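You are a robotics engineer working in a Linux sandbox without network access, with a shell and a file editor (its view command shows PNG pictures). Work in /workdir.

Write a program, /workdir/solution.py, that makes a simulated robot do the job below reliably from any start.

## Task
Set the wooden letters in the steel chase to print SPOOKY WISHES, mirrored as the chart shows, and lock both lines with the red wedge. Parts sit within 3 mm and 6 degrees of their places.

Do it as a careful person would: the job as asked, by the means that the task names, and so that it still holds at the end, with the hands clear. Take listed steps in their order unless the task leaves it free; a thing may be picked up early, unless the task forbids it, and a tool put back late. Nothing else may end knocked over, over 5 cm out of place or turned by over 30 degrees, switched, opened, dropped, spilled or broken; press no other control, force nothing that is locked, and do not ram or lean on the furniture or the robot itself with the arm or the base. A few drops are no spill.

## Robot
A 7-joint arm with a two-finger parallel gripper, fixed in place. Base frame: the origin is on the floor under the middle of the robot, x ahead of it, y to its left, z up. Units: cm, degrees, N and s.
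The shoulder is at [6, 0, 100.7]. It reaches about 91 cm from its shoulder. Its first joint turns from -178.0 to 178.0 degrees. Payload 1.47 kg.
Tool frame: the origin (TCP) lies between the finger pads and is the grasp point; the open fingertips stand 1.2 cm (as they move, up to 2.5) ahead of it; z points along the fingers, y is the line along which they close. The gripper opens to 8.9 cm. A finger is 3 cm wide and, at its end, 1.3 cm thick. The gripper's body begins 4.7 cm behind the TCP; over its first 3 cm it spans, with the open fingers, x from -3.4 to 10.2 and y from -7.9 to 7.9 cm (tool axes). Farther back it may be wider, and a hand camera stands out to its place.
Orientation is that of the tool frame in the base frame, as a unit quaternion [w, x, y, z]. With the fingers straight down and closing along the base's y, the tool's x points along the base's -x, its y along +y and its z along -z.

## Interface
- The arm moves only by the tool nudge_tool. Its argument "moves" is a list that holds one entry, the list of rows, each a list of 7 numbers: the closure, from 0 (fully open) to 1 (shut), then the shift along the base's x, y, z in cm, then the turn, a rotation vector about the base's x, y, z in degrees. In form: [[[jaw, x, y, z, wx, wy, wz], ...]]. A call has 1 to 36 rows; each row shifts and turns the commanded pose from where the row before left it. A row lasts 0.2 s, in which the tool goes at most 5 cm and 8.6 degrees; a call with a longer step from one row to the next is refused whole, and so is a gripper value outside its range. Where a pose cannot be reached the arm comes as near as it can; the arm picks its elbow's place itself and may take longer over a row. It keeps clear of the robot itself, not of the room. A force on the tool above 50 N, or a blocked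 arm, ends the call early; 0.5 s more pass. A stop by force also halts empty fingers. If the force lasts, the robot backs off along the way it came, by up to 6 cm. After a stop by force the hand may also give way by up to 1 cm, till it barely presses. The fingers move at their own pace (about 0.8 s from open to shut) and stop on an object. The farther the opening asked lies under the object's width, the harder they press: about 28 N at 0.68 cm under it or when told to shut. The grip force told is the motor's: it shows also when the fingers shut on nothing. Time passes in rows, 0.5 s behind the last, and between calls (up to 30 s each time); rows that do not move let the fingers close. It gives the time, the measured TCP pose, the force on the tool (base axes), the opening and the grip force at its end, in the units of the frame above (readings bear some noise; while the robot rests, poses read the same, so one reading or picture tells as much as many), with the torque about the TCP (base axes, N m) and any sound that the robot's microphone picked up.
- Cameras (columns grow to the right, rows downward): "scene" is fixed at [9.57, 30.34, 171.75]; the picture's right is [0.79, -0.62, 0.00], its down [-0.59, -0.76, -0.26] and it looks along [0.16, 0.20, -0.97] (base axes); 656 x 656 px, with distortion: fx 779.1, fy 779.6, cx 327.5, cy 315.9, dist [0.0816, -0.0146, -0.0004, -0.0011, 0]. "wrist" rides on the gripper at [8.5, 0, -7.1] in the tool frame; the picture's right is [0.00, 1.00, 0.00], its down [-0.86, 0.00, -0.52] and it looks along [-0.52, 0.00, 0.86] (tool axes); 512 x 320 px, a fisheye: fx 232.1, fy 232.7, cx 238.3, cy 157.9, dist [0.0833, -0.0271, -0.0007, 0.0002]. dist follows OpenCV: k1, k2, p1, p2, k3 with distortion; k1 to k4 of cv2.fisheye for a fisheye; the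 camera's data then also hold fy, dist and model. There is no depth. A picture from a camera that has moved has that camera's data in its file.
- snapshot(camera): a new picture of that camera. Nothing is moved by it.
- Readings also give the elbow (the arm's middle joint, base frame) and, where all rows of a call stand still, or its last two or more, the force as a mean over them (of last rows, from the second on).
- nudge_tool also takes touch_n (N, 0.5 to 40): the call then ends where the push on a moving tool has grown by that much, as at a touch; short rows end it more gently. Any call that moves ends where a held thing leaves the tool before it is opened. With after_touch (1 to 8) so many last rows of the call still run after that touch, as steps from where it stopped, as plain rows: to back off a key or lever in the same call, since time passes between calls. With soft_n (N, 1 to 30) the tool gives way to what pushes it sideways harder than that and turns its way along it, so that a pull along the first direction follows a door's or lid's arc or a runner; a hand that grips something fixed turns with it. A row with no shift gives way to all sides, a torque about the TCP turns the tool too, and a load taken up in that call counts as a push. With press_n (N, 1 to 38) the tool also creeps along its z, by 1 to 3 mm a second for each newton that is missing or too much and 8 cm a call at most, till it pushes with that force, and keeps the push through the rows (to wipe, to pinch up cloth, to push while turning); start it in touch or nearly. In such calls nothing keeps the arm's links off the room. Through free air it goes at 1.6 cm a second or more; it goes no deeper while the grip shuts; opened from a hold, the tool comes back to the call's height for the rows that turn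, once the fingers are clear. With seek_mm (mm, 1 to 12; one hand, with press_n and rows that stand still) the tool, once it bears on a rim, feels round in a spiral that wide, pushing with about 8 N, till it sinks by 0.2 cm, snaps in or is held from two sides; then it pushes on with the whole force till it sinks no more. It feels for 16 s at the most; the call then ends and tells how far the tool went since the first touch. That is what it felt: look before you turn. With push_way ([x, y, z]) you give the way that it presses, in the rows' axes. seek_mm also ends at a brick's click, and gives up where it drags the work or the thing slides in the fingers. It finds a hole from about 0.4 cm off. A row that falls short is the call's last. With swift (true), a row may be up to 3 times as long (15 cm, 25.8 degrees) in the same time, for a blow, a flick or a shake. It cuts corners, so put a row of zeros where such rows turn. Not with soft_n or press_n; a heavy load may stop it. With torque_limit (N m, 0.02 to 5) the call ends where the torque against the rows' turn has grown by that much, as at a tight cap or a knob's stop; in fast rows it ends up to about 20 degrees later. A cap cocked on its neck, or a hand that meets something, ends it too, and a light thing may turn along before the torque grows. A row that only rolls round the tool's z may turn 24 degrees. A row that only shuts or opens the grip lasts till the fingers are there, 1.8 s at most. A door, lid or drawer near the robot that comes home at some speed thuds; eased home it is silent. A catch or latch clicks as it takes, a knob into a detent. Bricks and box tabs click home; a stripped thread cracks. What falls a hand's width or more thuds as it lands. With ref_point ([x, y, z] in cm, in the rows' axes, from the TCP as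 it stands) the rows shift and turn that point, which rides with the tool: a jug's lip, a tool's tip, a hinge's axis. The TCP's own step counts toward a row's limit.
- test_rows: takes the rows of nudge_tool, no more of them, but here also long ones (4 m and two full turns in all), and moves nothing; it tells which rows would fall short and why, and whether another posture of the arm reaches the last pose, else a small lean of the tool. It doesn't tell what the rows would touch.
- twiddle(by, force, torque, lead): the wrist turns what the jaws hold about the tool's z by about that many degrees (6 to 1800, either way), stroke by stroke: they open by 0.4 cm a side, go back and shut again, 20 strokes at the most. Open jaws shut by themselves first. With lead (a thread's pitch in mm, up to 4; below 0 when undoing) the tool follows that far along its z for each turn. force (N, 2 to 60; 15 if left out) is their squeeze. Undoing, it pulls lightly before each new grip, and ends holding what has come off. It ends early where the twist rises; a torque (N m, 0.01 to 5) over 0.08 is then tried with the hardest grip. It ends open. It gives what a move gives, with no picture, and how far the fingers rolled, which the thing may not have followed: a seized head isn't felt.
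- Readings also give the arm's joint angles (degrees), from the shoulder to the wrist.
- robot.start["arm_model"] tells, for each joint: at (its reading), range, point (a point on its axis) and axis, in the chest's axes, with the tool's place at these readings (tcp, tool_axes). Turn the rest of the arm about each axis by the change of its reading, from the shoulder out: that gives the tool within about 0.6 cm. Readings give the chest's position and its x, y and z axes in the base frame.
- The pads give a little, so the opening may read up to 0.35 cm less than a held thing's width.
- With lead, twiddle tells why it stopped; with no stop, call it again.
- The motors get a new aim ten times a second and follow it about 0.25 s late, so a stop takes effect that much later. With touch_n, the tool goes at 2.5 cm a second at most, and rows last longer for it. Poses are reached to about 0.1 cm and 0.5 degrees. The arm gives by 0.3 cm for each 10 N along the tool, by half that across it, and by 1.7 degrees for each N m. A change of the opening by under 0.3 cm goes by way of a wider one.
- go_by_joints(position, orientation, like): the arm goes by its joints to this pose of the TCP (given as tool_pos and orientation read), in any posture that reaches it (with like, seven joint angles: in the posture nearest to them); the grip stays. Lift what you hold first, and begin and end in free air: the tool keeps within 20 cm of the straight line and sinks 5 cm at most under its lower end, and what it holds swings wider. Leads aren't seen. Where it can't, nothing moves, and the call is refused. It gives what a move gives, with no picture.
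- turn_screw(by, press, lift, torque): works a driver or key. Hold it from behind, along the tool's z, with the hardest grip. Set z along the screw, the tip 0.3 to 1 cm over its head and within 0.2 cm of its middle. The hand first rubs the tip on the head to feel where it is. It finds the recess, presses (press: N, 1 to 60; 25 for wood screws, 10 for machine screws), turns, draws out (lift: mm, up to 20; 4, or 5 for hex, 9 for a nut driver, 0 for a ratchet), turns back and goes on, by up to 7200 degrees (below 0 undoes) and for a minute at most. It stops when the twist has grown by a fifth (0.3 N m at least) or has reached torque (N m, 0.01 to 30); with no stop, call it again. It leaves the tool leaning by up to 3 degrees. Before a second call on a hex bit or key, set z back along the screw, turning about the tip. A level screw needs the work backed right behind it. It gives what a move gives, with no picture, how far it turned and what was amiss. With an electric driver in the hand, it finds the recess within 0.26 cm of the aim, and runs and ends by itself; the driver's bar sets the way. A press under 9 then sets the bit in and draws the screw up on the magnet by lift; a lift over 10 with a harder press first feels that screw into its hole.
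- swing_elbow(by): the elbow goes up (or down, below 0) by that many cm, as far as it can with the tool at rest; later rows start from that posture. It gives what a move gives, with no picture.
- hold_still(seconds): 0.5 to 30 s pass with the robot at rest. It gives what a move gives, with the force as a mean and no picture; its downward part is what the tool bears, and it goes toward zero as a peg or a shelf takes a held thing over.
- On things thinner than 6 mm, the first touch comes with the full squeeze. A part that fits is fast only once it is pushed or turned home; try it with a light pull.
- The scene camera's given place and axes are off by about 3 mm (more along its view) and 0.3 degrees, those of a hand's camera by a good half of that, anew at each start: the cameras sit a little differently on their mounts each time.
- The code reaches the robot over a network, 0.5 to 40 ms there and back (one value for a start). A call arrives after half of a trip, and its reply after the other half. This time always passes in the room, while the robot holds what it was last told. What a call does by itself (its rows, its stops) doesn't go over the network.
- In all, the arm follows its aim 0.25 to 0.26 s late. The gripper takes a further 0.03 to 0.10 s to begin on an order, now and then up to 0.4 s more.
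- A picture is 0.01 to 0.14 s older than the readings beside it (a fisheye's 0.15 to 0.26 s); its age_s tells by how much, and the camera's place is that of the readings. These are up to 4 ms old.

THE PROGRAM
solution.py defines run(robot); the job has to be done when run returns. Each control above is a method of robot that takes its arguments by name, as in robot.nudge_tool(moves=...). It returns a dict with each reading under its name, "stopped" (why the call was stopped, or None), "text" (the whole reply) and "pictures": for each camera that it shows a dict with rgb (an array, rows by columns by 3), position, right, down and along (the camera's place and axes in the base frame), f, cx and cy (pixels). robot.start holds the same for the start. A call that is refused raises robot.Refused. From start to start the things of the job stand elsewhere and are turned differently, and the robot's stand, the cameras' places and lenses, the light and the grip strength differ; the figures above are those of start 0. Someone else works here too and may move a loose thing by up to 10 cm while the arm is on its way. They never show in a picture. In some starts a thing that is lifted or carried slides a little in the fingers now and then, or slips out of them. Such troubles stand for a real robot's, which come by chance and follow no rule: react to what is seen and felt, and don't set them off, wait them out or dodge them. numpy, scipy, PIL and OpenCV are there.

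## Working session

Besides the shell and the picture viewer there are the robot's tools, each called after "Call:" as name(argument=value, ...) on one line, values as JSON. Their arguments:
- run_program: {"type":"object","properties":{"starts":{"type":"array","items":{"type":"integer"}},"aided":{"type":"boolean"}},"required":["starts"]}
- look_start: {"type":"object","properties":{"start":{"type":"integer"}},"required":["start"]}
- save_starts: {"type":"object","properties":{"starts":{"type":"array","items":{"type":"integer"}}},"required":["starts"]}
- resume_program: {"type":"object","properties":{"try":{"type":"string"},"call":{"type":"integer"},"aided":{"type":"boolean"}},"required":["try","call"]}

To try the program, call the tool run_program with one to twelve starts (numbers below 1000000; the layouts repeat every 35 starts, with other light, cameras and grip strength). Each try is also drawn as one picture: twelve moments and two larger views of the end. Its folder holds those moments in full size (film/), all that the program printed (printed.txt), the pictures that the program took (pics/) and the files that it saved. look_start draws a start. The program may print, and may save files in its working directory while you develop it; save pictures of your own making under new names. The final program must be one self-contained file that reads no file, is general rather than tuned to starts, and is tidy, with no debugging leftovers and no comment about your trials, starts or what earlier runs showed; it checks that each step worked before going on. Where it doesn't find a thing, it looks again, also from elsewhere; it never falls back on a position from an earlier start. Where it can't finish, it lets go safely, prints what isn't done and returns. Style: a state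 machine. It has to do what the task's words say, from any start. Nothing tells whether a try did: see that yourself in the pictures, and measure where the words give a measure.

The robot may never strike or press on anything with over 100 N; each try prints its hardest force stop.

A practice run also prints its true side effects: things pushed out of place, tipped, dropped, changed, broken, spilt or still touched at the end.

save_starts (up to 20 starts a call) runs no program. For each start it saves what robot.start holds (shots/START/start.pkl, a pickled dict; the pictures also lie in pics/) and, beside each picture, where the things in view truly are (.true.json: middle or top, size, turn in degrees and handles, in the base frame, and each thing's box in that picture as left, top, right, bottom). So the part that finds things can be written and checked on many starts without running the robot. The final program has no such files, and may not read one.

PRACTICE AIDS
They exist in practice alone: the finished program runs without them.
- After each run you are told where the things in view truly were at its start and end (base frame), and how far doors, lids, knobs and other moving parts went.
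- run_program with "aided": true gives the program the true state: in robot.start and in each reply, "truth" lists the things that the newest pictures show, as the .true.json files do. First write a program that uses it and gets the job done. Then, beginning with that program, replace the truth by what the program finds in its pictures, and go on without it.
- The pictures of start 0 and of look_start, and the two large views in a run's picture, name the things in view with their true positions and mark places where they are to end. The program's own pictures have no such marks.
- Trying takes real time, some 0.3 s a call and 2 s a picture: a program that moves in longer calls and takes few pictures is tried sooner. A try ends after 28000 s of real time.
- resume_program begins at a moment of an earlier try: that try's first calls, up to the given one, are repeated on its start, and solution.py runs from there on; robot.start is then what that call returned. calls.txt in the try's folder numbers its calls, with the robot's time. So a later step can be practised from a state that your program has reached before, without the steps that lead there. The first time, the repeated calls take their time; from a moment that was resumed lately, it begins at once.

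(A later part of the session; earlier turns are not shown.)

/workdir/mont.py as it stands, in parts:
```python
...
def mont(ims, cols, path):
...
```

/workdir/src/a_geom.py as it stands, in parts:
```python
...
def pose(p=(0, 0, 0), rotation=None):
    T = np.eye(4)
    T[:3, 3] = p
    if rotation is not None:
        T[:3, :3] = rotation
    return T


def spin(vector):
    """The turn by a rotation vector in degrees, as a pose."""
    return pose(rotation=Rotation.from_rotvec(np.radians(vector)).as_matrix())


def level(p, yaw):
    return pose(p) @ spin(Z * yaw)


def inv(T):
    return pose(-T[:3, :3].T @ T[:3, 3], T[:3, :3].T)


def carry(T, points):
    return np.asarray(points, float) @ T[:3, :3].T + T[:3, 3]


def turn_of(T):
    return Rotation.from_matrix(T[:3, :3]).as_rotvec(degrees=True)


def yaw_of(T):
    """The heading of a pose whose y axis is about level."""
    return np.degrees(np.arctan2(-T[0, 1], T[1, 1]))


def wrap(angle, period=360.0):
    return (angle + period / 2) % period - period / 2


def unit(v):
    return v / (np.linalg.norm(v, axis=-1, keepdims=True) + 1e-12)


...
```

View /workdir/start0/pics/000_scene.png

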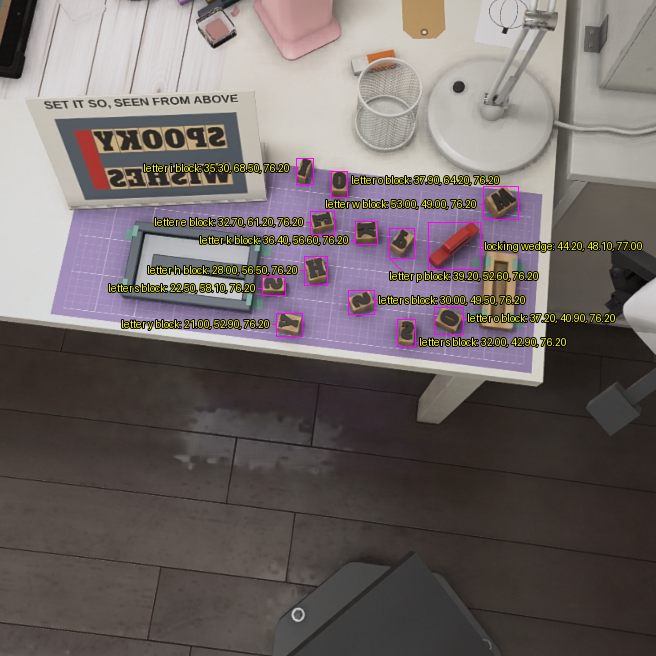

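```bash
cd /workdir; ls runs/004_start0 runs/005_start0 runs/006_start0 | head -120; cat mont.py; python3 -c "
import pickle,numpy as np,cv2
from mont import mont
L=lambda p:pickle.load(open(p,'rb'))
import glob
fs=sorted(glob.glob('runs/004_start0/*.pkl'))
print(fs)
ims=[L(f)['rgb'][:,:,::-1] for f in fs if L(f)['rgb'].shape[0]==320]
mont(ims[:12],3,'v/a.png')
"
```

```text
runs/004_start0:
a0.pkl
b1.pkl
b2.pkl
c1.pkl
c2.pkl
c3.pkl
c4.pkl
c5.pkl
calls.txt
film
film.png
pics
printed.txt
s1.pkl
solution.py
w1.pkl
w2.pkl
w3.pkl

runs/005_start0:
calls.txt
film
film.png
h0.pkl
h1.pkl
h2.pkl
h3.pkl
m0.pkl
m1.pkl
m2.pkl
m3.pkl
m4.pkl
m5.pkl
pics
printed.txt
r0.pkl
r1.pkl
r2.pkl
r3.pkl
r4.pkl
r5.pkl
solution.py

runs/006_start0:
calls.txt
cl0.pkl
cl1.pkl
cl2.pkl
cl3.pkl
cl4.pkl
film
film.png
g0_s0.pkl
g0_s1.pkl
g10_e0.pkl
g11_s0.pkl
g11_s1.pkl
g1_p0.pkl
g2_o0.pkl
g2_o1.pkl
g3_o0.pkl
g3_o1.pkl
g4_k0.pkl
g5_y0.pkl
g6_w0.pkl
g7_i0.pkl
g7_i1.pkl
g8_s0.pkl
g8_s1.pkl
g9_h0.pkl
g9_h1.pkl
hold0.pkl
pics
printed.txt
sc.pkl
solution.py
wl0.pkl
wl1.pkl
wl2.pkl
wl3.pkl
wl4.pkl
import cv2, numpy as np, sys
def mont(ims, cols, path):
    h=max(i.shape[0] for i in ims); w=max(i.shape[1] for i in ims)
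    rows=(len(ims)+cols-1)//cols
    M=np.zeros((rows*h,cols*w,3),np.uint8)
    for k,i in enumerate(ims):
        if i.ndim==2: i=cv2.cvtColor(i,cv2.COLOR_GRAY2BGR)
        M[k//cols*h:k//cols*h+i.shape[0],k%cols*w:k%cols*w+i.shape[1]]=i
    cv2.imwrite(path,M)
['runs/004_start0/a0.pkl', 'runs/004_start0/b1.pkl', 'runs/004_start0/b2.pkl', 'runs/004_start0/c1.pkl', 'runs/004_start0/c2.pkl', 'runs/004_start0/c3.pkl', 'runs/004_start0/c4.pkl', 'runs/004_start0/c5.pkl', 'runs/004_start0/s1.pkl', 'runs/004_start0/w1.pkl', 'runs/004_start0/w2.pkl', 'runs/004_start0/w3.pkl']
```

View /workdir/v/a.png

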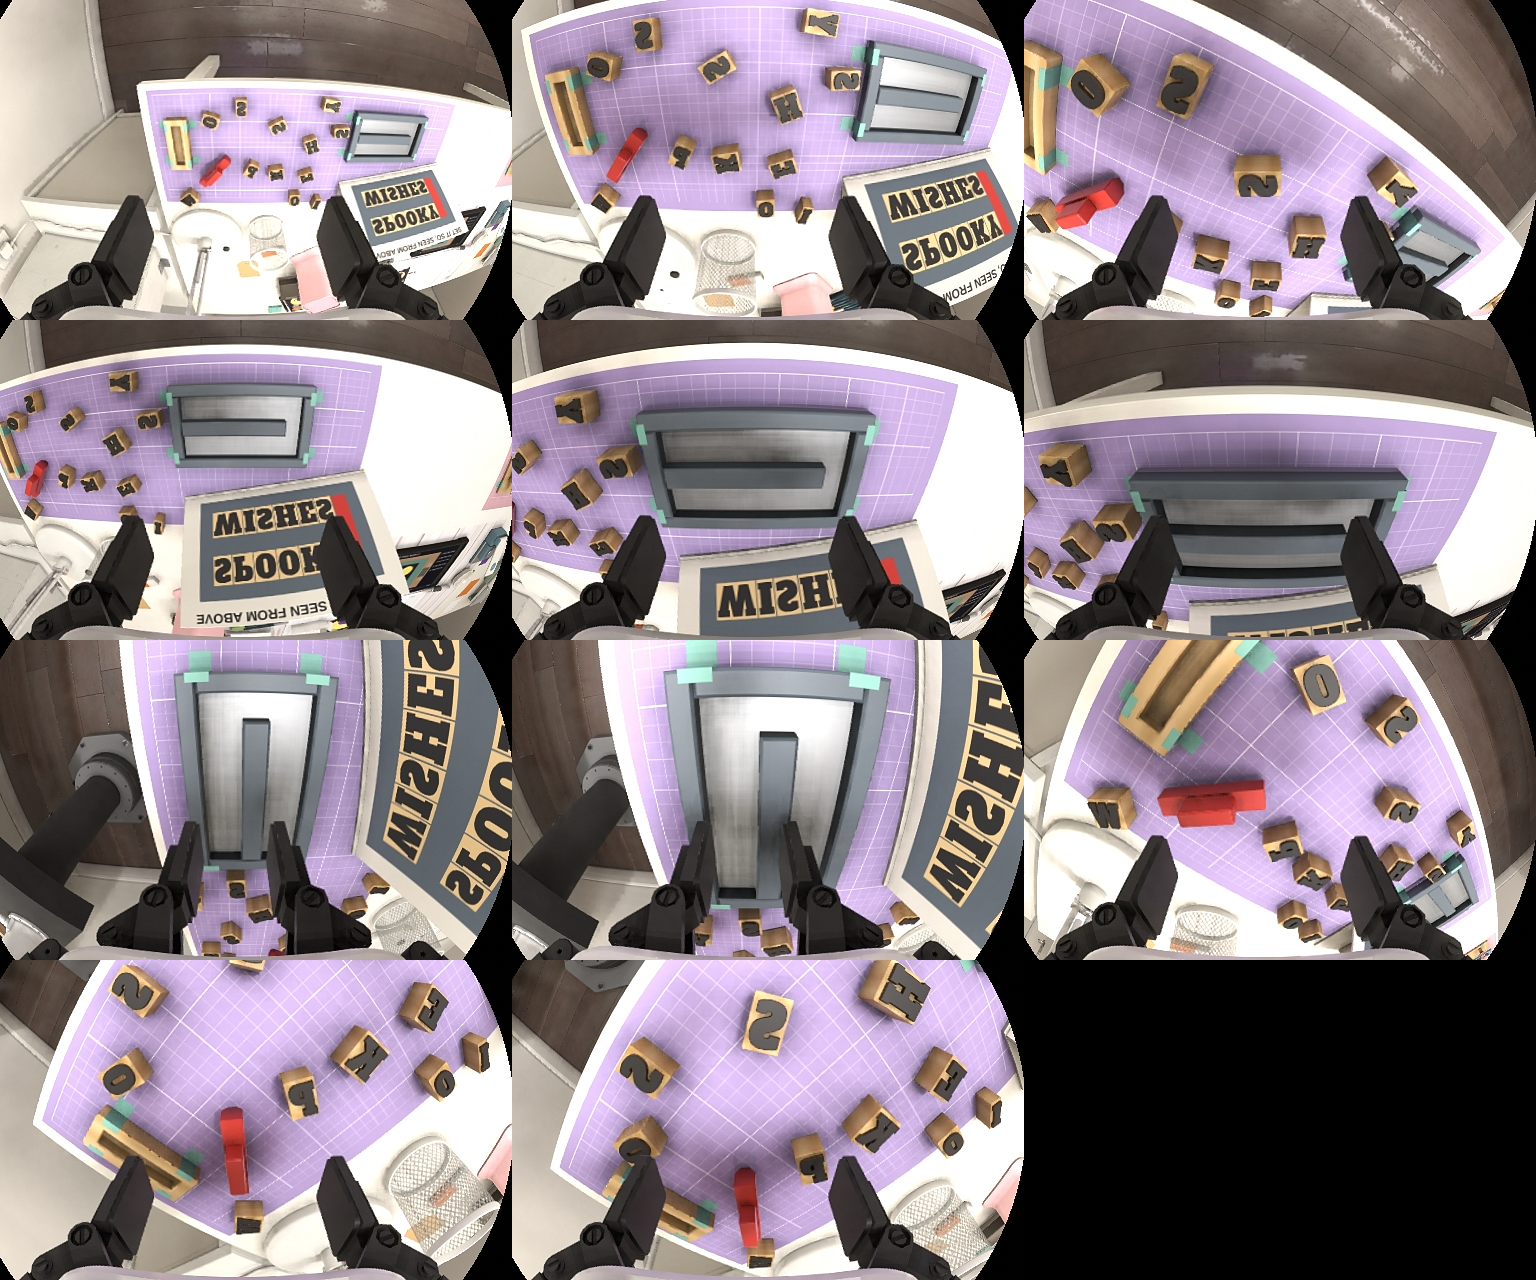

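```bash
cd /workdir; mkdir -p exp; cat > exp/arm0.py <<'EOF'
import pickle
def down(p, yaw, pitch=0.0):
    return level(p, yaw) @ spin(Y*180) @ spin(Y*pitch)
class Arm:
    def __init__(s, robot):
        s.robot=robot; s.note(robot.start); s.jaw=max(0.,1-s.opening/8.9); s.n=0
    def note(s, r):
        s.r=r; q=r['orientation']
        s.tool=pose(r['tool_pos'],Rotation.from_quat([*q[1:],q[0]]).as_matrix()); s.opening=r['opening']; s.force=np.array(r['ft_force'])
    def send(s, rows, tag='', **k):
        for i in range(0,len(rows),36):
            s.note(s.robot.nudge_tool(moves=[[[float(x) for x in r] for r in rows[i:i+36]]],**k))
            if s.r['stopped']: break
        r=s.r
        print(tag,'uvz',carry(inv(CH),s.tool[:3,3]).round(2),'yaw %.1f'%wrap(yaw_of(s.tool)-yaw_of(CH)),'F',(s.force@CH[:3,:3]).round(1),'M',(np.array(r['wrist_torque'])@CH[:3,:3]).round(2),'op',r['opening'],r['grasp_force'],(r['stopped'] or '')[:60],r['time'],[k for k in r if 'sound' in k], r.get('sound',''))
    def rows(s,d,w=(0,0,0),step=4.5):
        d=np.array(d,float); w=np.array(w,float)
        n=int(max(1,np.ceil(np.linalg.norm(d)/step),np.ceil(np.linalg.norm(w)/8)))
        return [[s.jaw,*(d/n),*(w/n)]]*n
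    def still(s,n): return [[s.jaw,0,0,0,0,0,0]]*n
    def go(s,G,step=4.5,rest=0,tag='go',**k):
        az=lambda T:np.degrees(np.arctan2(T[1,3],T[0,3]-6))
        un=lambda T:az(T)+(yaw_of(T)-az(T))%360
        dy=un(G)-un(s.tool)
        if abs(dy)>120:
            M=spin(Z*dy/2)@s.tool; M[:3,3]=(s.tool[:3,3]+G[:3,3])/2
            s.go(M,step); return s.go(G,step,rest,tag,**k)
        s.send(s.rows(G[:3,3]-s.tool[:3,3],turn_of(G@inv(s.tool)),step)+s.still(rest),tag,**k)
    def shift(s,d,w=(0,0,0),step=4.5,rest=0,tag='shift',**k):
        s.send(s.rows(d,w,step)+s.still(rest),tag,**k)
    def grip(s,width):
        s.jaw=float(np.clip(1-width/8.9,0,1)); s.send(s.still(1),'grip')
    def snap(s,name,cam='wrist'):
        l=s.robot.snapshot(camera=cam)
        pic=dict(l['pictures'][cam]); pic.update(tool_pos=s.r['tool_pos'],orientation=s.r['orientation'],opening=s.opening,truth=l.get('truth'))
        pickle.dump(pic,open(name+'.pkl','wb')); return l
CH=level([15.82,66.70,75],-45); U,V=CH[:3,0],CH[:3,1]
WID=dict(s=1.8,p=1.96,o=2.12,k=2.27,y=2.03,w=3.1,i=1.33,h=2.37,e=1.89)
EOF
cat > exp/e1.py <<'EOF'
def run(robot):
    a=Arm(robot)
    T=[t for t in robot.start['truth'] if 'letter' in t['name']]
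    t=T[0]; B=level([*t['centre'][:2],75],t['yaw'])
    g=B@down([-0.6,0,1.35+2.42],180)
    print(robot.test_rows(moves=[[[0,0,0,-5,0,0,0],[0,60,0,0,0,0,0]]]))
    print(robot.test_rows(moves=[[[0,0,0,-5,0,0,0],[0,0,0,0,0,0,100],[0,0,0,0,0,0,100],[0,0,0,0,0,0,100]]]))
    print(robot.test_rows(moves=[[[0,0,0,-5,0,0,0]]]))
    a.grip(4.2)
    a.go(pose(Z*8)@g); a.go(pose(Z*3)@g,rest=3); a.snap('pre')
    a.go(g,step=1,touch_n=4); a.grip(0); a.shift(Z*0,rest=3); a.snap('held0'); print(a.r['text'])
    a.shift(Z*4,rest=3); a.snap('held1')
    for k,dv in enumerate([0,.05,.1,.15,.2,-.05,-.1,-.15,-.2,0]):
        G=CH@down([-1,2.35+dv,1.65+0.5+3.77],180)
        if k==0: a.go(pose(Z*2)@G)
        a.go(G); a.go(G,rest=3,tag='HOVER %.2f'%dv); a.snap('h%d'%k)
        a.shift(-Z*1.9,step=.15,touch_n=6,tag='  DOWN')
        a.shift(Z*0,rest=3); a.snap('d%d'%k)
        a.shift(Z*(G[2,3]-a.tool[2,3]),step=.5)
EOF
cat src/a_geom.py exp/arm0.py exp/e1.py > solution.py
```

```text
(no output)
```

Call:
run_program(starts=[0], aided=true)

```text
start 0: the program ran to its end; ended at 97 s after 85 calls; force stops 0; side effects: type spooky is still touched; picture: runs/007_start0/film.png
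truly, at the start (base frame, cm): letter s block middle [32.0, 42.9, 76.2], turned 135.0 degrees; letter p block middle [39.2, 52.6, 76.2], turned 106.0 degrees; letter o block middle [37.9, 64.2, 76.2], turned -40.0 degrees; letter o block middle [37.2, 40.9, 76.2], turned -156.0 degrees; letter k block middle [36.4, 56.6, 76.2], turned 55.0 degrees; letter y block middle [21.0, 52.9, 76.2], turned 39.0 degrees; letter w block middle [53.0, 49.0, 76.2], turned 176.0 degrees; letter i block middle [35.3, 68.5, 76.2], turned 122.0 degrees; letter s block middle [22.5, 58.1, 76.2], turned 51.0 degrees; letter h block middle [28.0, 56.5, 76.2], turned 158.0 degrees; letter e block middle [32.7, 61.2, 76.2], turned 66.0 degrees; letter s block middle [30.0, 49.5, 76.2], turned 74.0 degrees; locking wedge middle [44.2, 48.1, 77.0], turned 93.0 degrees
truly, at the end (base frame, cm): letter s block middle [17.2, 68.7, 78.2], turned -45.0 degrees; letter p block middle [39.2, 52.6, 76.2], turned 106.0 degrees; letter o block middle [37.9, 64.2, 76.2], turned -40.0 degrees; letter o block middle [37.2, 40.9, 76.2], turned -156.0 degrees; letter k block middle [36.4, 56.6, 76.2], turned 55.0 degrees; letter y block middle [21.0, 52.9, 76.2], turned 39.0 degrees; letter w block middle [53.0, 49.0, 76.2], turned 176.0 degrees; letter i block middle [35.3, 68.5, 76.2], turned 122.0 degrees; letter s block middle [22.5, 58.1, 76.2], turned 51.0 degrees; letter h block middle [28.0, 56.5, 76.2], turned 158.0 degrees; letter e block middle [32.7, 61.2, 76.2], turned 66.0 degrees; letter s block middle [30.0, 49.5, 76.2], turned 74.0 degrees; locking wedge middle [44.2, 48.1, 77.0], turned 93.0 degrees; type chart middle [20.7, 79.4, 83.1], turned -35.0 degrees; pen pot middle [48.4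, 67.5, 79.9], turned 135.0 degrees; mounted word stamp middle [38.7, 93.0, 76.1], turned 177.0 degrees
truly, parts that move: desk lamp switch slides from 0 (shut) to 2 (open) mm: -0 at the start, -0 to -0 on the way, -0 at the end
0.02 -0.01  0.  ] op 2.79 28.0  57.0 [] 
  DOWN uvz [-0.98  2.3   4.12] yaw -179.9 F [-1.  -0.6  1.1] M [ 0.01  0.01 -0.01] op 2.79 27.5 stopped in row 13: the force on the tool changed by as much  60.6 [] 
shift uvz [-0.98  2.31  4.12] yaw -179.9 F [ 0.  -0.7  0.1] M [0.01 0.02 0.01] op 2.79 27.7  62.0 [] 
shift uvz [-1.03  2.57  6.02] yaw -179.9 F [-0.1 -0.1  0. ] M [0.04 0.01 0.01] op 2.79 27.6  63.4 [] 
go uvz [-1.06  2.12  5.98] yaw 179.7 F [ 0.5  0.5 -0.2] M [-0.    0.01 -0.03] op 2.79 27.6  64.9 [] 
HOVER -0.10 uvz [-0.99  2.29  5.91] yaw 179.7 F [ 0.4  0.1 -0.2] M [ 0.01  0.01 -0.01] op 2.79 27.7  67.1 [] 
  DOWN uvz [-0.93  2.21  4.31] yaw 179.7 F [ 1.  -2.   3.8] M [-0.04 -0.07  0.  ] op 2.79 28.0  70.3 [] 
shift uvz [-0.93  2.21  4.31] yaw 179.7 F [ 2.2 -1.9  4.5] M [-0.05 -0.06 -0.01] op 2.79 27.9  71.6 [] 
shift uvz [-0.96  2.19  5.54] yaw 179.7 F [-0.5 -0.6 -0.5] M [0.01 0.03 0.01] op 2.79 27.9  73.0 [] 
go uvz [-0.88  2.23  5.8 ] yaw -179.8 F [-0.6  0.2 -0.9] M [-0.01  0.01  0.  ] op 2.79 28.5  73.8 [] 
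HOVER -0.15 uvz [-1.08  2.24  5.86] yaw -179.7 F [-0.5 -0.2  0.1] M [0.01 0.04 0.  ] op 2.79 28.4  75.1 [] 
  DOWN uvz [-0.98  2.23  4.25] yaw -179.7 F [1.1 2.4 2.7] M [-0.04 -0.03  0.02] op 2.79 27.5  78.4 [] 
shift uvz [-0.98  2.23  4.25] yaw -179.7 F [0.4 2.1 2.5] M [-0.04 -0.05 -0.01] op 2.79 28.2  79.7 [] 
shift uvz [-1.16  2.18  5.69] yaw -179.7 F [ 0.2  0.9 -0.7] M [-0.03 -0.03 -0.04] op 2.79 28.3  81.1 [] 
go uvz [-1.11  2.07  5.92] yaw 179.8 F [-0.2  0.5 -1.2] M [-0.    0.03 -0.02] op 2.79 28.6  81.9 [] 
HOVER -0.20 uvz [-0.98  2.25  5.94] yaw 179.8 F [-0.5  0.6 -0.8] M [0.03 0.   0.02] op 2.79 28.0  83.2 [] 
  DOWN uvz [-0.88  2.31  4.24] yaw 179.7 F [ 1.1 -1.2  3.3] M [-0.01 -0.04  0.  ] op 2.79 27.8  86.5 [] 
shift uvz [-0.88  2.31  4.24] yaw 179.7 F [ 1.6 -0.6  3.7] M [ 0.01 -0.05 -0.04] op 2.79 27.9  87.8 [] 
shift uvz [-0.86  2.15  5.7 ] yaw 179.8 F [-0.4 -0.1 -0.5] M [-0.01  0.04 -0.01] op 2.79 27.6  89.2 [] 
go uvz [-1.07  2.38  5.94] yaw -179.9 F [ 0.2  0.1 -0.2] M [-0.01  0.01  0.  ] op 2.79 27.9  90.0 [] 
HOVER 0.00 uvz [-0.89  2.47  5.94] yaw -179.8 F [ 0.1  0.3 -0.4] M [-0.04  0.01 -0.05] op 2.79 28.6  91.3 [] 
  DOWN uvz [-0.93  2.36  4.3 ] yaw -179.8 F [ 0.5 -2.3  4.3] M [-0.04 -0.06 -0.02] op 2.79 27.1  94.6 [] 
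shift uvz [-0.93  2.36  4.3 ] yaw -179.8 F [ 2.1 -1.4  3.5] M [-0.03 -0.04 -0.02] op 2.79 28.1  95.9 [] 
shift uvz [-0.92  2.45  5.63] yaw 179.8 F [-0.4 -0.2 -0.5] M [-0.01 -0.05  0.  ] op 2.79 28.3  97.3 []
```

```bash
cd /workdir; cat runs/007_start0/printed.txt | cut -c1-900 | grep -v '^go\|^shift' ; cat runs/007_start0/calls.txt | sed -n 1,20p | cut -c1-250
```

```text
{'stopped': None, 'text': 'would fall short: row 2 (row 2: the arm is stretched; short by 32.2 cm and 0.0 degrees; no clear posture reaches the last pose from here)', 'would fall short': 'row 2 (row 2: the arm is stretched; short by 32.2 cm and 0.0 degrees; no clear posture reaches the last pose from here)', 'truth': [{'name': 'letter s block', 'centre': [32.0, 42.9, 76.2], 'size': [1.8, 2.8, 2.3], 'yaw': 135.0, 'tilt': 0, 'foot_top_z': [75.0, 77.3]}, {'name': 'letter p block', 'centre': [39.2, 52.6, 76.2], 'size': [2.0, 2.8, 2.3], 'yaw': 106.0, 'tilt': 0, 'foot_top_z': [75.0, 77.3]}, {'name': 'letter o block', 'centre': [37.9, 64.2, 76.2], 'size': [2.1, 2.8, 2.3], 'yaw': -40.0, 'tilt': 0, 'foot_top_z': [75.0, 77.3]}, {'name': 'letter o block', 'centre': [37.2, 40.9, 76.2], 'size': [2.1, 2.8, 2.3], 'yaw': -156.0, 'tilt': 0, 'foot_top_z': [75.0, 77.3]}, {'name': 'letter k block', 'centre'
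{'stopped': None, 'text': 'would fall short: row 2, 3, 4 (row 2: joint 1, 7 at its end (1 is at the shoulder); short by 0.1 cm and 5.0 degrees; another posture of the arm reaches the last pose)', 'would fall short': 'row 2, 3, 4 (row 2: joint 1, 7 at its end (1 is at the shoulder); short by 0.1 cm and 5.0 degrees; another posture of the arm reaches the last pose)', 'truth': [{'name': 'letter s block', 'centre': [32.0, 42.9, 76.2], 'size': [1.8, 2.8, 2.3], 'yaw': 135.0, 'tilt': 0, 'foot_top_z': [75.0, 77.3]}, {'name': 'letter p block', 'centre': [39.2, 52.6, 76.2], 'size': [2.0, 2.8, 2.3], 'yaw': 106.0, 'tilt': 0, 'foot_top_z': [75.0, 77.3]}, {'name': 'letter o block', 'centre': [37.9, 64.2, 76.2], 'size': [2.1, 2.8, 2.3], 'yaw': -40.0, 'tilt': 0, 'foot_top_z': [75.0, 77.3]}, {'name': 'letter o block', 'centre': [37.2, 40.9, 76.2], 'size': [2.1, 2.8, 2.3], 'yaw': -156.0, 'tilt': 0, 'foot_
{'stopped': None, 'text': 'every row is in reach', 'every row is in reach': '', 'truth': [{'name': 'letter s block', 'centre': [32.0, 42.9, 76.2], 'size': [1.8, 2.8, 2.3], 'yaw': 135.0, 'tilt': 0, 'foot_top_z': [75.0, 77.3]}, {'name': 'letter p block', 'centre': [39.2, 52.6, 76.2], 'size': [2.0, 2.8, 2.3], 'yaw': 106.0, 'tilt': 0, 'foot_top_z': [75.0, 77.3]}, {'name': 'letter o block', 'centre': [37.9, 64.2, 76.2], 'size': [2.1, 2.8, 2.3], 'yaw': -40.0, 'tilt': 0, 'foot_top_z': [75.0, 77.3]}, {'name': 'letter o block', 'centre': [37.2, 40.9, 76.2], 'size': [2.1, 2.8, 2.3], 'yaw': -156.0, 'tilt': 0, 'foot_top_z': [75.0, 77.3]}, {'name': 'letter k block', 'centre': [36.4, 56.6, 76.2], 'size': [2.3, 2.8, 2.3], 'yaw': 55.0, 'tilt': 0, 'foot_top_z': [75.0, 77.3]}, {'name': 'letter y block', 'centre': [21.0, 52.9, 76.2], 'size': [2.0, 2.8, 2.3], 'yaw': 39.0, 'tilt': 0, 'foot_top_z': [75.0, 77.
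grip uvz [ 46.47 -13.25  34.78] yaw 45.0 F [0.1 0.7 0.5] M [-0.01  0.01  0.02] op 4.15 0.1  1.4 [] 
grip uvz [28.81 -5.39  3.49] yaw 0.1 F [-0.4  0.5  0.7] M [ 0.04  0.02 -0.01] op 2.79 27.9  8.0 [] 
time: 9.4
tool_pos: [32.38, 42.52, 78.49]
orientation: [0.001, 0.382, 0.924, 0.0]
ft_force: [0.8, 0.8, 1.1]
mean force: [0.09, -0.16, 0.22]
wrist_torque: [0.01, -0.01, 0.0]
opening: 2.79
grasp_force: 28.2
joint angles: [50.9, 21.8, 7.4, 121.6, -4.5, 36.7, -73.5]
elbow: [15.24, 12.23, 126.23]
joints allow a turn about the tool's z of: [290.0, -140.0]
chest position: [0.11, 0.0, 100.63]
chest axes: [[1.0, 0.0, 0.0], [0.0, 1.0, 0.0], [0.0, 0.0, 1.0]]
HOVER 0.00 uvz [-1.03  2.28  5.78] yaw 179.6 F [-0.4  0.8 -0.4] M [ 0.01 -0.03  0.04] op 2.79 27.6  20.5 [] 
  DOWN uvz [-0.96  2.19  4.15] yaw 179.7 F [ 0.6 -0.9  4.7] M [0.01 0.02 0.01] op 2.79 28.1  23.7 [] 
HOVER 0.05 uvz [-1.04  2.38  5.98] yaw -179.8 F [ 0.1 -0.3  0.3] M [-0.04  0.01 -0.01] op 2.79 27.3  28.6 [] 
  DOWN uvz [-1.02  2.36  4.21] yaw -179.9 F [ 0.1 -1.1  3.9] M [-0.1  -0.08 -0.02] op 2.79 27.7  31.8 [] 
HOVER 0.10 uvz [-1.12  2.41  5.82] yaw -179.9 F [ 0.2  0.8 -1.1] M [-0.01 -0.01 -0.04] op 2.79 28.1  36.6 [] 
  DOWN uvz [-1.1   2.48  5.15] yaw -179.9 F [0.  0.  0.5] M [-0.02  0.01  0.  ] op 2.79 28.6 stopped in row 9: the force on the tool changed by as much a 39.0 [] 
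HOVER 0.15 uvz [-1.1   2.55  5.78] yaw 179.6 F [0.4 0.8 0.6] M [-0.01 -0.04  0.02] op 2.79 28.2  43.5 [] 
  DOWN uvz [-1.04  2.65  5.14] yaw 179.6 F [ 0.4 -1.4  1.2] M [-0.05 -0.04 -0.02] op 2.79 27.6 stopped in row 8: the force on the tool changed by as much a 45.7 [] 
HOVER 0.20 uvz [-0.86  2.52  5.91] yaw -179.9 F [ 1.1 -0.4  0.1] M [-0.02  0.04  0.  ] op 2.79 28.1  50.1 [] 
  DOWN uvz [-1.09  2.4   5.09] yaw -179.9 F [ 0.6 -0.6 -0.6] M [-0.03  0.04  0.  ] op 2.79 27.8 stopped in row 9: the force on the tool changed by as much a 52.5 [] 
HOVER -0.05 uvz [-0.97  2.4   5.82] yaw -179.9 F [ 0.  -0.3 -0.3] M [-0.02 -0.01  0.  ] op 2.79 28.0  57.0 [] 
  DOWN uvz [-0.98  2.3   4.12] yaw -179.9 F [-1.  -0.6  1.1] M [ 0.01  0.01 -0.01] op 2.79 27.5 stopped in row 13: the force on the tool changed by as much  60.6 [] 
HOVER -0.10 uvz [-0.99  2.29  5.91] yaw 179.7 F [ 0.4  0.1 -0.2] M [ 0.01  0.01 -0.01] op 2.79 27.7  67.1 [] 
  DOWN uvz [-0.93  2.21  4.31] yaw 179.7 F [ 1.  -2.   3.8] M [-0.04 -0.07  0.  ] op 2.79 28.0  70.3 [] 
HOVER -0.15 uvz [-1.08  2.24  5.86] yaw -179.7 F [-0.5 -0.2  0.1] M [0.01 0.04 0.  ] op 2.79 28.4  75.1 [] 
  DOWN uvz [-0.98  2.23  4.25] yaw -179.7 F [1.1 2.4 2.7] M [-0.04 -0.03  0.02] op 2.79 27.5  78.4 [] 
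HOVER -0.20 uvz [-0.98  2.25  5.94] yaw 179.8 F [-0.5  0.6 -0.8] M [0.03 0.   0.02] op 2.79 28.0  83.2 [] 
  DOWN uvz [-0.88  2.31  4.24] yaw 179.7 F [ 1.1 -1.2  3.3] M [-0.01 -0.04  0.  ] op 2.79 27.8  86.5 [] 
HOVER 0.00 uvz [-0.89  2.47  5.94] yaw -179.8 F [ 0.1  0.3 -0.4] M [-0.04  0.01 -0.05] op 2.79 28.6  91.3 [] 
  DOWN uvz [-0.93  2.36  4.3 ] yaw -179.8 F [ 0.5 -2.3  4.3] M [-0.04 -0.06 -0.02] op 2.79 27.1  94.6 [] 
1 0.2 s test_rows
2 0.2 s test_rows
3 0.3 s test_rows
4 1.4 s nudge_tool
5 3.4 s nudge_tool
6 4.9 s nudge_tool
7 5.0 s snapshot
8 6.9 s nudge_tool
9 8.0 s nudge_tool
10 9.4 s nudge_tool
11 9.4 s snapshot
12 10.8 s nudge_tool
13 10.8 s snapshot
14 13.9 s nudge_tool
15 16.9 s nudge_tool
16 18.4 s nudge_tool
17 20.5 s nudge_tool
18 20.5 s snapshot
19 23.7 s nudge_tool
20 25.1 s nudge_tool
```

View /workdir/runs/007_start0/film.png

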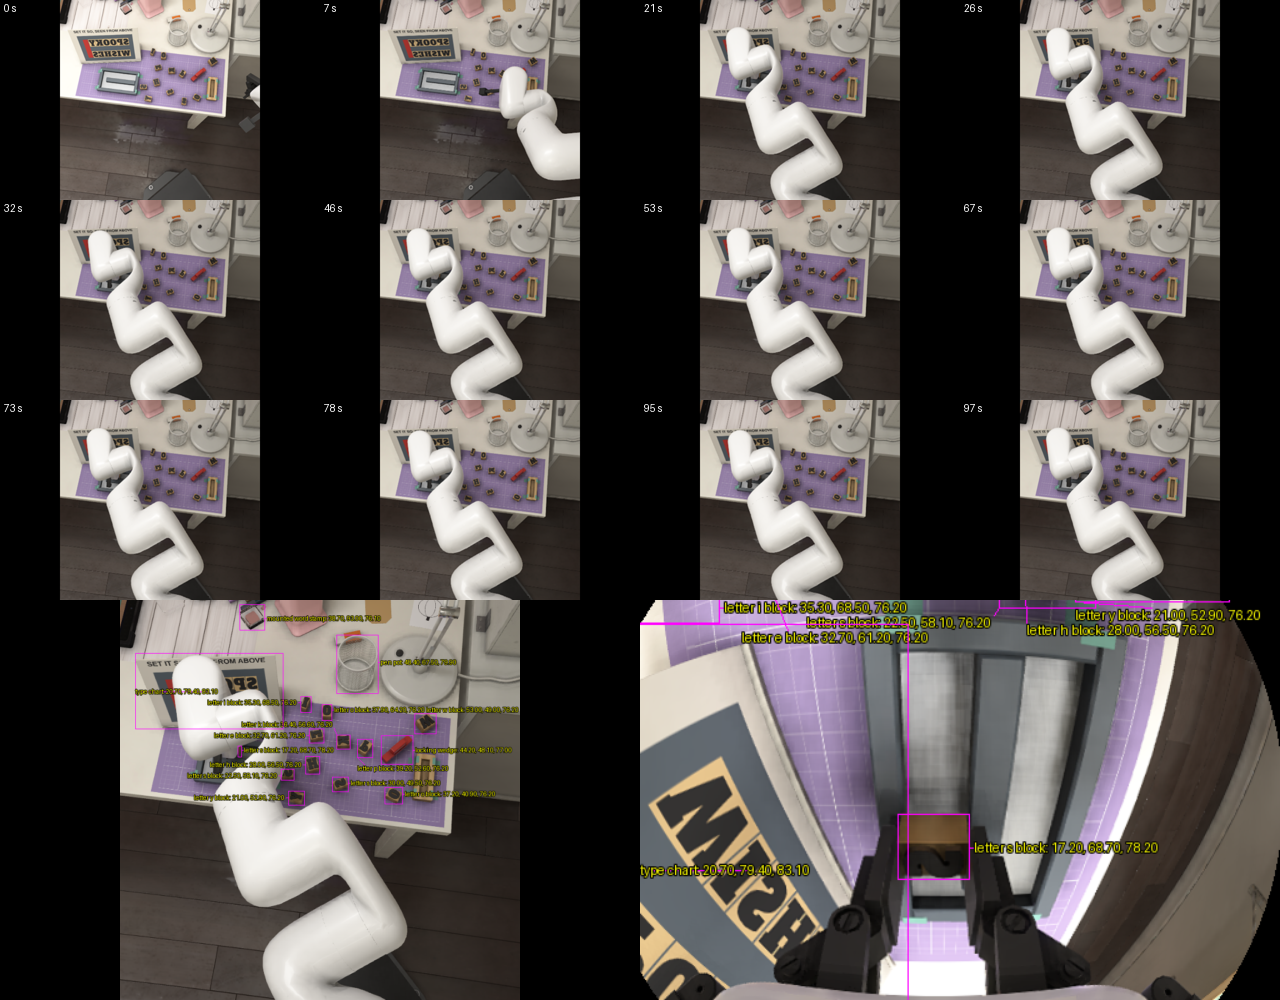

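```bash
cd /workdir; grep -n '^go\|^shift' runs/007_start0/printed.txt | head -12| cut -c1-200; python3 -c "
import pickle,numpy as np,cv2
from mont import mont
L=lambda p:pickle.load(open('runs/007_start0/%s.pkl'%p,'rb'))
ims=[cv2.resize((255*(L(f)['rgb'][60:320,110:370,::-1]/255.)**.6).astype(np.uint8),None,fx=2,fy=2,interpolation=cv2.INTER_CUBIC) for f in 'pre held0 held1 h0 d0 d3'.split()]
mont(ims,3,'v/a.png')
"
```

```text
5:go uvz [28.86 -5.41 11.74] yaw -0.2 F [-0.6  0.7  0.6] M [-0.03 -0.01  0.02] op 4.15 0.0  3.4 [] 
6:go uvz [28.91 -5.44  7.09] yaw 0.1 F [ 0.1 -0.4 -0.3] M [ 0.05 -0.01  0.05] op 4.15 0.0  4.9 [] 
7:go uvz [28.81 -5.39  3.48] yaw 0.1 F [0.2 0.2 0.4] M [-0.06 -0.01  0.01] op 4.15 0.0  6.9 [] 
9:shift uvz [28.81 -5.39  3.49] yaw 0.1 F [-0.   1.1  1.1] M [0.01 0.   0.  ] op 2.79 28.2  9.4 [] 
23:shift uvz [28.78 -5.28  7.63] yaw 0.1 F [-0.6 -0.3  0.1] M [-0.01 -0.04  0.01] op 2.79 28.0  10.8 [] 
24:go uvz [13.93 -1.56  7.67] yaw -89.8 F [ 0.5 -0.8  0.1] M [ 0.01 -0.01 -0.03] op 2.79 27.5  13.9 [] 
25:go uvz [-1.09  2.42  7.86] yaw -179.9 F [ 1.1  0.3 -0.6] M [-0.01 -0.03  0.02] op 2.79 28.1  16.9 [] 
26:go uvz [-0.96  2.46  6.02] yaw -179.9 F [0.1 0.2 0.7] M [-0.01  0.01  0.01] op 2.79 27.7  18.4 [] 
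29:shift uvz [-0.96  2.19  4.15] yaw 179.7 F [ 0.5 -0.4  3.7] M [ 0.01  0.01 -0.02] op 2.79 28.4  25.1 [] 
30:shift uvz [-0.95  2.21  5.6 ] yaw 179.6 F [-0.5 -1.1  0.4] M [-0.    0.03  0.  ] op 2.79 28.3  26.5 [] 
31:go uvz [-0.94  2.45  5.88] yaw -179.9 F [-1.   0.1 -0.4] M [ 0.01  0.01 -0.01] op 2.79 28.3  27.2 [] 
34:shift uvz [-1.02  2.36  4.21] yaw -179.9 F [ 0.7 -1.1  2.8] M [-0.08 -0.06  0.  ] op 2.79 27.7  33.1 [] 
```

View /workdir/v/a.png

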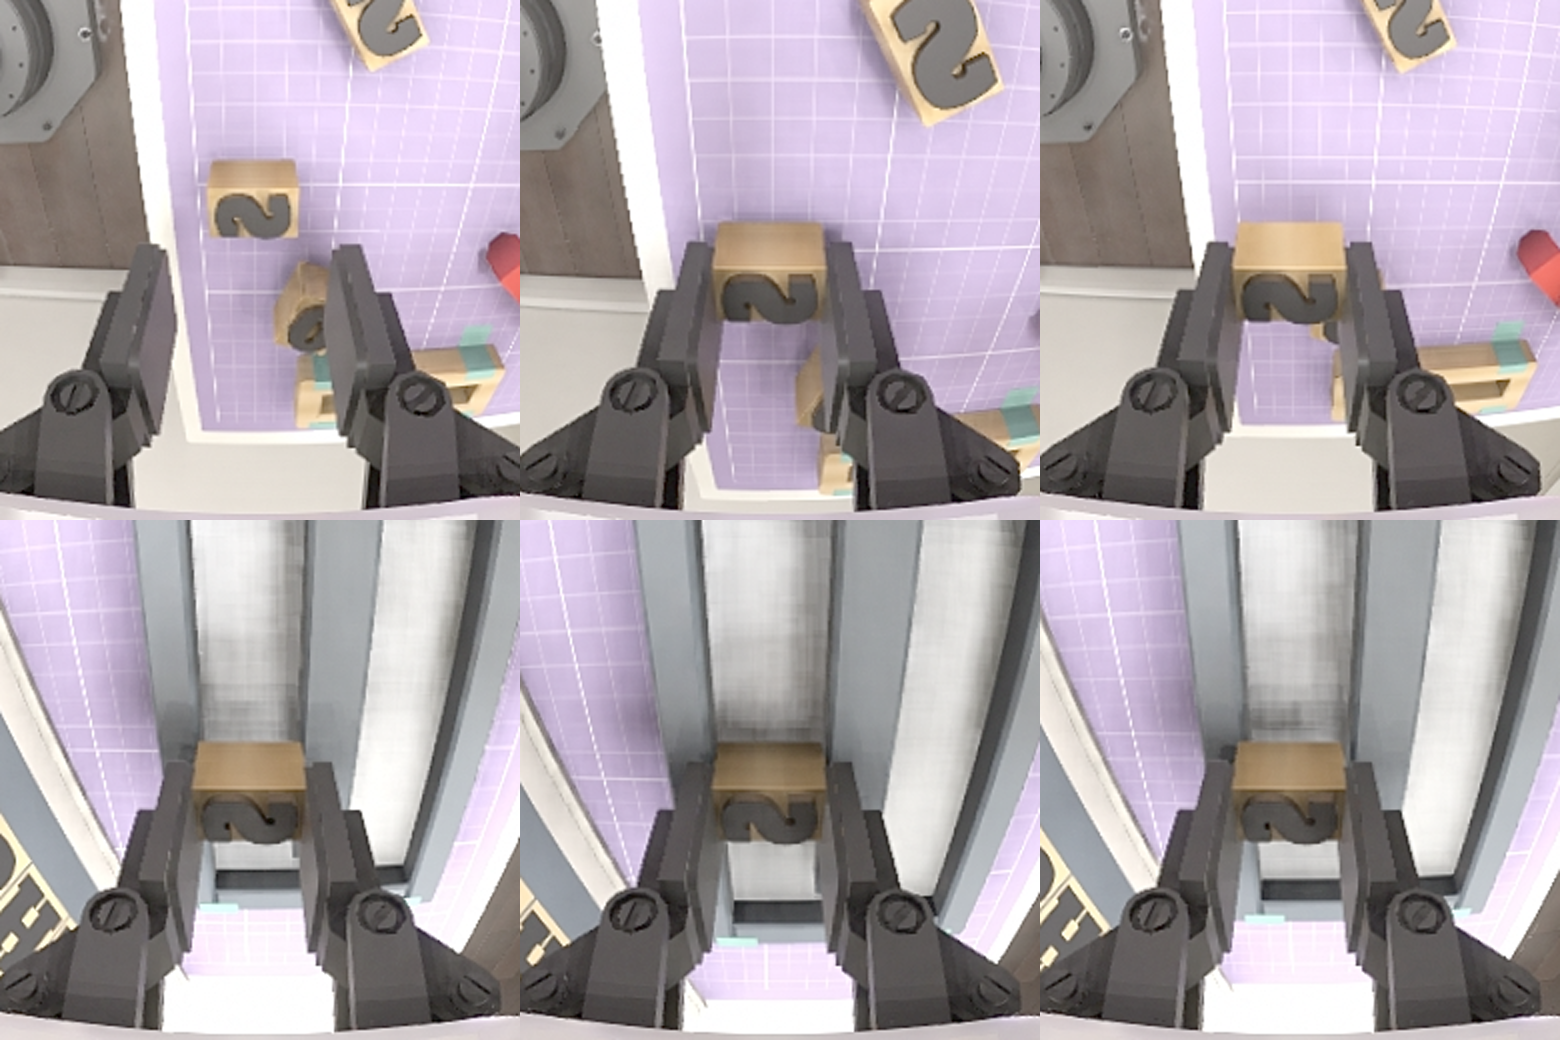

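```bash
cd /workdir; python3 - <<'EOF'
s=open('exp/arm0.py').read()
s=s.replace("s.n=0\n","s.n=0; s.aim=s.tool.copy()\n")
s=s.replace("""            if s.r['stopped']: break
""","""            if s.r['stopped']: break
        a0=s.aim[:3,3].copy()
        for r in rows:
            p=s.aim[:3,3]+r[1:4]; s.aim=spin(r[4:])@s.aim; s.aim[:3,3]=p
        if s.r['stopped']:
            d=unit(s.aim[:3,3]-a0); s.aim[:3,3]=a0+d*((s.tool[:3,3]-a0)@d)
        elif np.linalg.norm(s.aim[:3,3]-s.tool[:3,3])>1: s.aim=s.tool.copy()
""")
s=s.replace("round(2),'yaw","round(2),'err',((s.tool[:3,3]-s.aim[:3,3])@CH[:3,:3]).round(2),'yaw")
s=s.replace("M=spin(Z*dy/2)@s.tool; M[:3,3]=(s.tool[:3,3]+G[:3,3])/2","M=spin(Z*dy/2)@s.aim; M[:3,3]=(s.aim[:3,3]+G[:3,3])/2")
s=s.replace("G[:3,3]-s.tool[:3,3],turn_of(G@inv(s.tool))","G[:3,3]-s.aim[:3,3],turn_of(G@inv(s.aim))")
open('exp/arm0.py','w').write(s)
EOF
cat > exp/e2.py <<'EOF'
def run(robot):
    a=Arm(robot)
    T=[t for t in robot.start['truth'] if 'letter' in t['name']]
    used=[6.99,6.99]
    for i,t in enumerate(T):
        ch=t['name'][7]; w=WID[ch]; line=i//6; v=2.35-4.7*line
        B=level([*t['centre'][:2],75],t['yaw']); off=min(0,w/2-1.55)
        best=None
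        for flip in (0,180):
            g=B@down([off,0,1.35+2.42],flip)
            rel=(yaw_of(g)-np.degrees(np.arctan2(g[1,3],g[0,3]-6)))%360
            cam=carry(inv(CH)@g,[10,0,0])
            cost=(100 if not 15<rel<345 else 0)+max(0,cam[1]-8)+(30 if cam[0]<16 and cam[1]>7 else 0)
            if best is None or cost<best[0]: best=(cost,flip,g)
        _,flip,g=best
        print('=====',i,ch,flip)
        a.grip(4.0)
        a.go(pose(Z*7)@g); a.go(pose(Z*2.5)@g,rest=3); a.snap('pre%d'%i)
        a.go(g,step=1,touch_n=4); a.grip(0)
        a.shift(Z*5,rest=3); a.snap('held%d'%i)
        u=used[line]-w/2-0.5
        G=CH@down([u+off,v-0.03,1.65+1.4+3.77],flip)
        a.go(pose(Z*2)@G); a.go(G,rest=3,tag='HOVER'); a.snap('hov%d'%i)
        a.shift(-Z*1.1,step=.6)
        for dv in (0,-.12,.24,-.36,.48):
            a.shift(V*dv)
            a.shift(-Z*1.2,step=.2,touch_n=4,tag='  DOWN')
            if not a.r['stopped']: break
            a.shift(Z*(G[2,3]-1.1-a.aim[2,3]))
        a.shift(-Z*.7,step=.1,touch_n=3,tag='  BED')
        a.shift(Z*.06)
        a.shift(U*1.0,step=.1,touch_n=4,tag='  SLIDE')
        a.shift(Z*0,rest=3); a.snap('in%d'%i)
        a.grip(3.5); a.shift(Z*5,step=2,rest=3); a.snap('out%d'%i)
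        used[line]-=w
    t=robot.start['truth'][-1]; B=level([*t['centre'][:2],75],t['yaw'])
    g=B@down([0,0,2.7+2.42],90)
    a.grip(3.0); a.go(pose(Z*7)@g); a.go(pose(Z*2.5)@g,rest=3); a.snap('wpre')
    a.go(g,step=1,touch_n=4); a.grip(0); a.shift(Z*5,rest=3); a.snap('wheld')
    G=CH@down([-6.15,0,3.2+5.12],90)
    a.go(pose(Z*2)@G); a.go(G,rest=3,tag='HOVER'); a.snap('whov')
    a.shift(-Z*1.2,step=.6)
    for k in range(12):
        a.shift(-Z*.17,step=.17,rest=3,tag='  W'); print(a.r['text'] if k==11 or 'click' in a.r['text'] else '')
        if a.force[2]>22: break
    a.snap('win')
    a.shift(Z*.3,step=.1,rest=3,tag='  PULL')
    for k in range(5):
        a.shift(Z*.1,step=.1,rest=3,tag='  PULL')
    a.snap('wpull')
    a.shift(-Z*1.2,step=.1,touch_n=15,tag='  HOME')
    a.grip(2.2); a.shift(Z*5,step=2,rest=3); a.snap('wout')
    a.grip(8.9)
    a.go(CH@down([-4,0,8],180),rest=3); a.snap('end0')
    a.go(CH@down([0,0,12],90),rest=3); a.snap('end1')
    a.go(CH@down([4,0,8],0),rest=3); a.snap('end2')
EOF
cat src/a_geom.py exp/arm0.py exp/e2.py > solution.py
```

```text
(no output)
```

Call:
run_program(starts=[0], aided=true)

```text
start 0: the program ran to its end; ended at 438 s after 332 calls; force stops 0; side effects: none; picture: runs/008_start0/film.png
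truly, at the start (base frame, cm): letter s block middle [32.0, 42.9, 76.2], turned 135.0 degrees; letter p block middle [39.2, 52.6, 76.2], turned 106.0 degrees; letter o block middle [37.9, 64.2, 76.2], turned -40.0 degrees; letter o block middle [37.2, 40.9, 76.2], turned -156.0 degrees; letter k block middle [36.4, 56.6, 76.2], turned 55.0 degrees; letter y block middle [21.0, 52.9, 76.2], turned 39.0 degrees; letter w block middle [53.0, 49.0, 76.2], turned 176.0 degrees; letter i block middle [35.3, 68.5, 76.2], turned 122.0 degrees; letter s block middle [22.5, 58.1, 76.2], turned 51.0 degrees; letter h block middle [28.0, 56.5, 76.2], turned 158.0 degrees; letter e block middle [32.7, 61.2, 76.2], turned 66.0 degrees; letter s block middle [30.0, 49.5, 76.2], turned 74.0 degrees; locking wedge middle [44.2, 48.1, 77.0], turned 93.0 degrees
truly, at the end (base frame, cm): letter s block middle [21.7, 64.0, 76.7], turned -45.0 degrees; letter p block middle [20.4, 65.3, 76.7], turned -45.0 degrees; letter o block middle [19.0, 66.8, 76.7], turned -45.0 degrees; letter o block middle [17.5, 68.3, 76.7], turned -45.0 degrees; letter k block middle [16.0, 69.8, 76.7], turned -45.0 degrees; letter y block middle [24.5, 47.6, 76.2], turned 24.0 degrees; letter w block middle [17.9, 61.1, 76.7], turned -45.0 degrees; letter i block middle [35.3, 68.5, 76.2], turned 122.0 degrees; letter s block middle [15.8, 63.4, 76.7], turned -45.0 degrees; letter h block middle [14.3, 64.9, 76.7], turned -45.0 degrees; letter e block middle [12.8, 66.4, 76.7], turned -45.0 degrees; letter s block middle [11.4, 67.8, 76.7], turned -45.0 degrees; locking wedge middle [11.5, 71.1, 77.5], turned -45.0 degrees; type chart middle [20.7, 79.4, 83.1], turned -35.0 degrees; pen pot middle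 [48.4, 67.5, 79.9], turned 135.0 degrees; mounted word stamp middle [38.7, 93.0, 76.1], turned 177.0 degrees
truly, parts that move: desk lamp switch slides from 0 (shut) to 2 (open) mm: -0 at the start, -0 to -0 on the way, -0 at the end
 0.0, 0.0], [0.0, 1.0, 0.0003], [0.0, -0.0003, 1.0]]
  PULL uvz [-6.08  0.04  5.76] err [0.07 0.04 0.38] yaw 90.2 F [ 4.5 -1.8  2.8] M [-0.02 -0.19 -0.06] op 1.21 27.9  400.2 [] 
  PULL uvz [-6.05  0.04  5.76] err [0.1  0.04 0.28] yaw 90.3 F [ 1.7 -0.4  2. ] M [ 0.03 -0.08 -0.07] op 1.21 28.0  401.5 [] 
  PULL uvz [-6.07  0.04  5.76] err [0.08 0.04 0.18] yaw 90.2 F [ 2.5 -0.1  1.4] M [ 0.04 -0.11 -0.07] op 1.21 27.7  402.9 [] 
  PULL uvz [-6.28 -0.14  5.73] err [-0.13 -0.14  0.05] yaw 90.4 F [0.8 0.2 0.2] M [-0.01 -0.03 -0.03] op 1.21 28.0  404.2 [] 
  PULL uvz [-6.34  0.06  5.99] err [-0.19  0.06  0.21] yaw 90.3 F [ 2.6 -0.9 -1.4] M [ 0.04 -0.12 -0.09] op 1.21 27.7  405.6 [] 
  PULL uvz [-6.2   0.04  6.08] err [-0.05  0.04  0.2 ] yaw 90.3 F [ 2.3  0.1 -2. ] M [ 0.   -0.14 -0.05] op 1.21 28.0  406.9 [] 
  HOME uvz [-6.23  0.04  5.7 ] err [-0.08  0.04 -0.  ] yaw 90.3 F [ 1.8 -0.6  0.3] M [-0.02 -0.04 -0.05] op 1.21 28.0 stopped in row 12: the force on the tool changed by as much  410.2 [] 
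grip uvz [-6.24  0.08  5.67] err [-0.09  0.08 -0.03] yaw 90.3 F [0.4 0.2 0.3] M [-0.03  0.01  0.02] op 2.23 0.0  411.2 [] 
shift uvz [-6.23  0.05 10.65] err [-0.08  0.05 -0.05] yaw 90.3 F [ 0.1 -0.1 -0.8] M [-0.03 -0.   -0.02] op 2.23 0.0  412.9 [] 
grip uvz [-6.22  0.04 10.64] err [-0.07  0.04 -0.06] yaw 90.3 F [-0.1  0.7 -0.6] M [-0.02  0.01  0.03] op 8.88 0.1  414.3 [] 
go uvz [-5.59  0.22 10.04] err [0.02 0.22 0.01] yaw 22.3 F [-0.6  1.  -0.1] M [-0.02  0.04 -0.03] op 8.88 0.2  416.6 [] 
go uvz [-5.32 -0.06  9.29] err [-0.25 -0.06 -0.06] yaw -44.9 F [ 0.6 -0.4  0.3] M [-0.01 -0.    0.03] op 8.88 0.1  419.0 [] 
go uvz [-4.86  0.02  8.46] err [-0.32  0.02 -0.22] yaw -112.4 F [-0.   0.3  0. ] M [ 0.01 -0.04  0.02] op 8.88 0.0  421.3 [] 
go uvz [-4.19  0.11  7.89] err [-0.19  0.11 -0.11] yaw -179.7 F [-0.7 -0.7 -0.4] M [-0.02  0.01 -0.03] op 8.88 0.1  424.3 [] 
go uvz [-3.14  0.11  8.74] err [-0.14  0.11 -0.26] yaw -112.2 F [-0.   0.1 -0.2] M [-0.02  0.02  0.  ] op 8.88 0.1  426.7 [] 
go uvz [-2.21  0.04  9.81] err [-0.21  0.04 -0.19] yaw -44.7 F [0.4 0.  0.3] M [-0.01 -0.02 -0.05] op 8.88 0.1  429.1 [] 
go uvz [-1.150e+00  1.000e-02  1.087e+01] err [-0.15  0.01 -0.13] yaw 22.9 F [ 0.8 -0.6  1. ] M [0.01 0.02 0.02] op 8.88 0.0  431.5 [] 
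go uvz [-0.13 -0.07 11.94] err [-0.13 -0.07 -0.06] yaw 90.2 F [ 0.3 -0.3  0.5] M [ 0.01  0.   -0.01] op 8.88 0.1  434.4 [] 
go uvz [3.9  0.02 7.91] err [-0.1   0.02 -0.09] yaw 0.3 F [0.6 0.1 0.5] M [0.01 0.04 0.03] op 8.88 0.0  438.0 []
```

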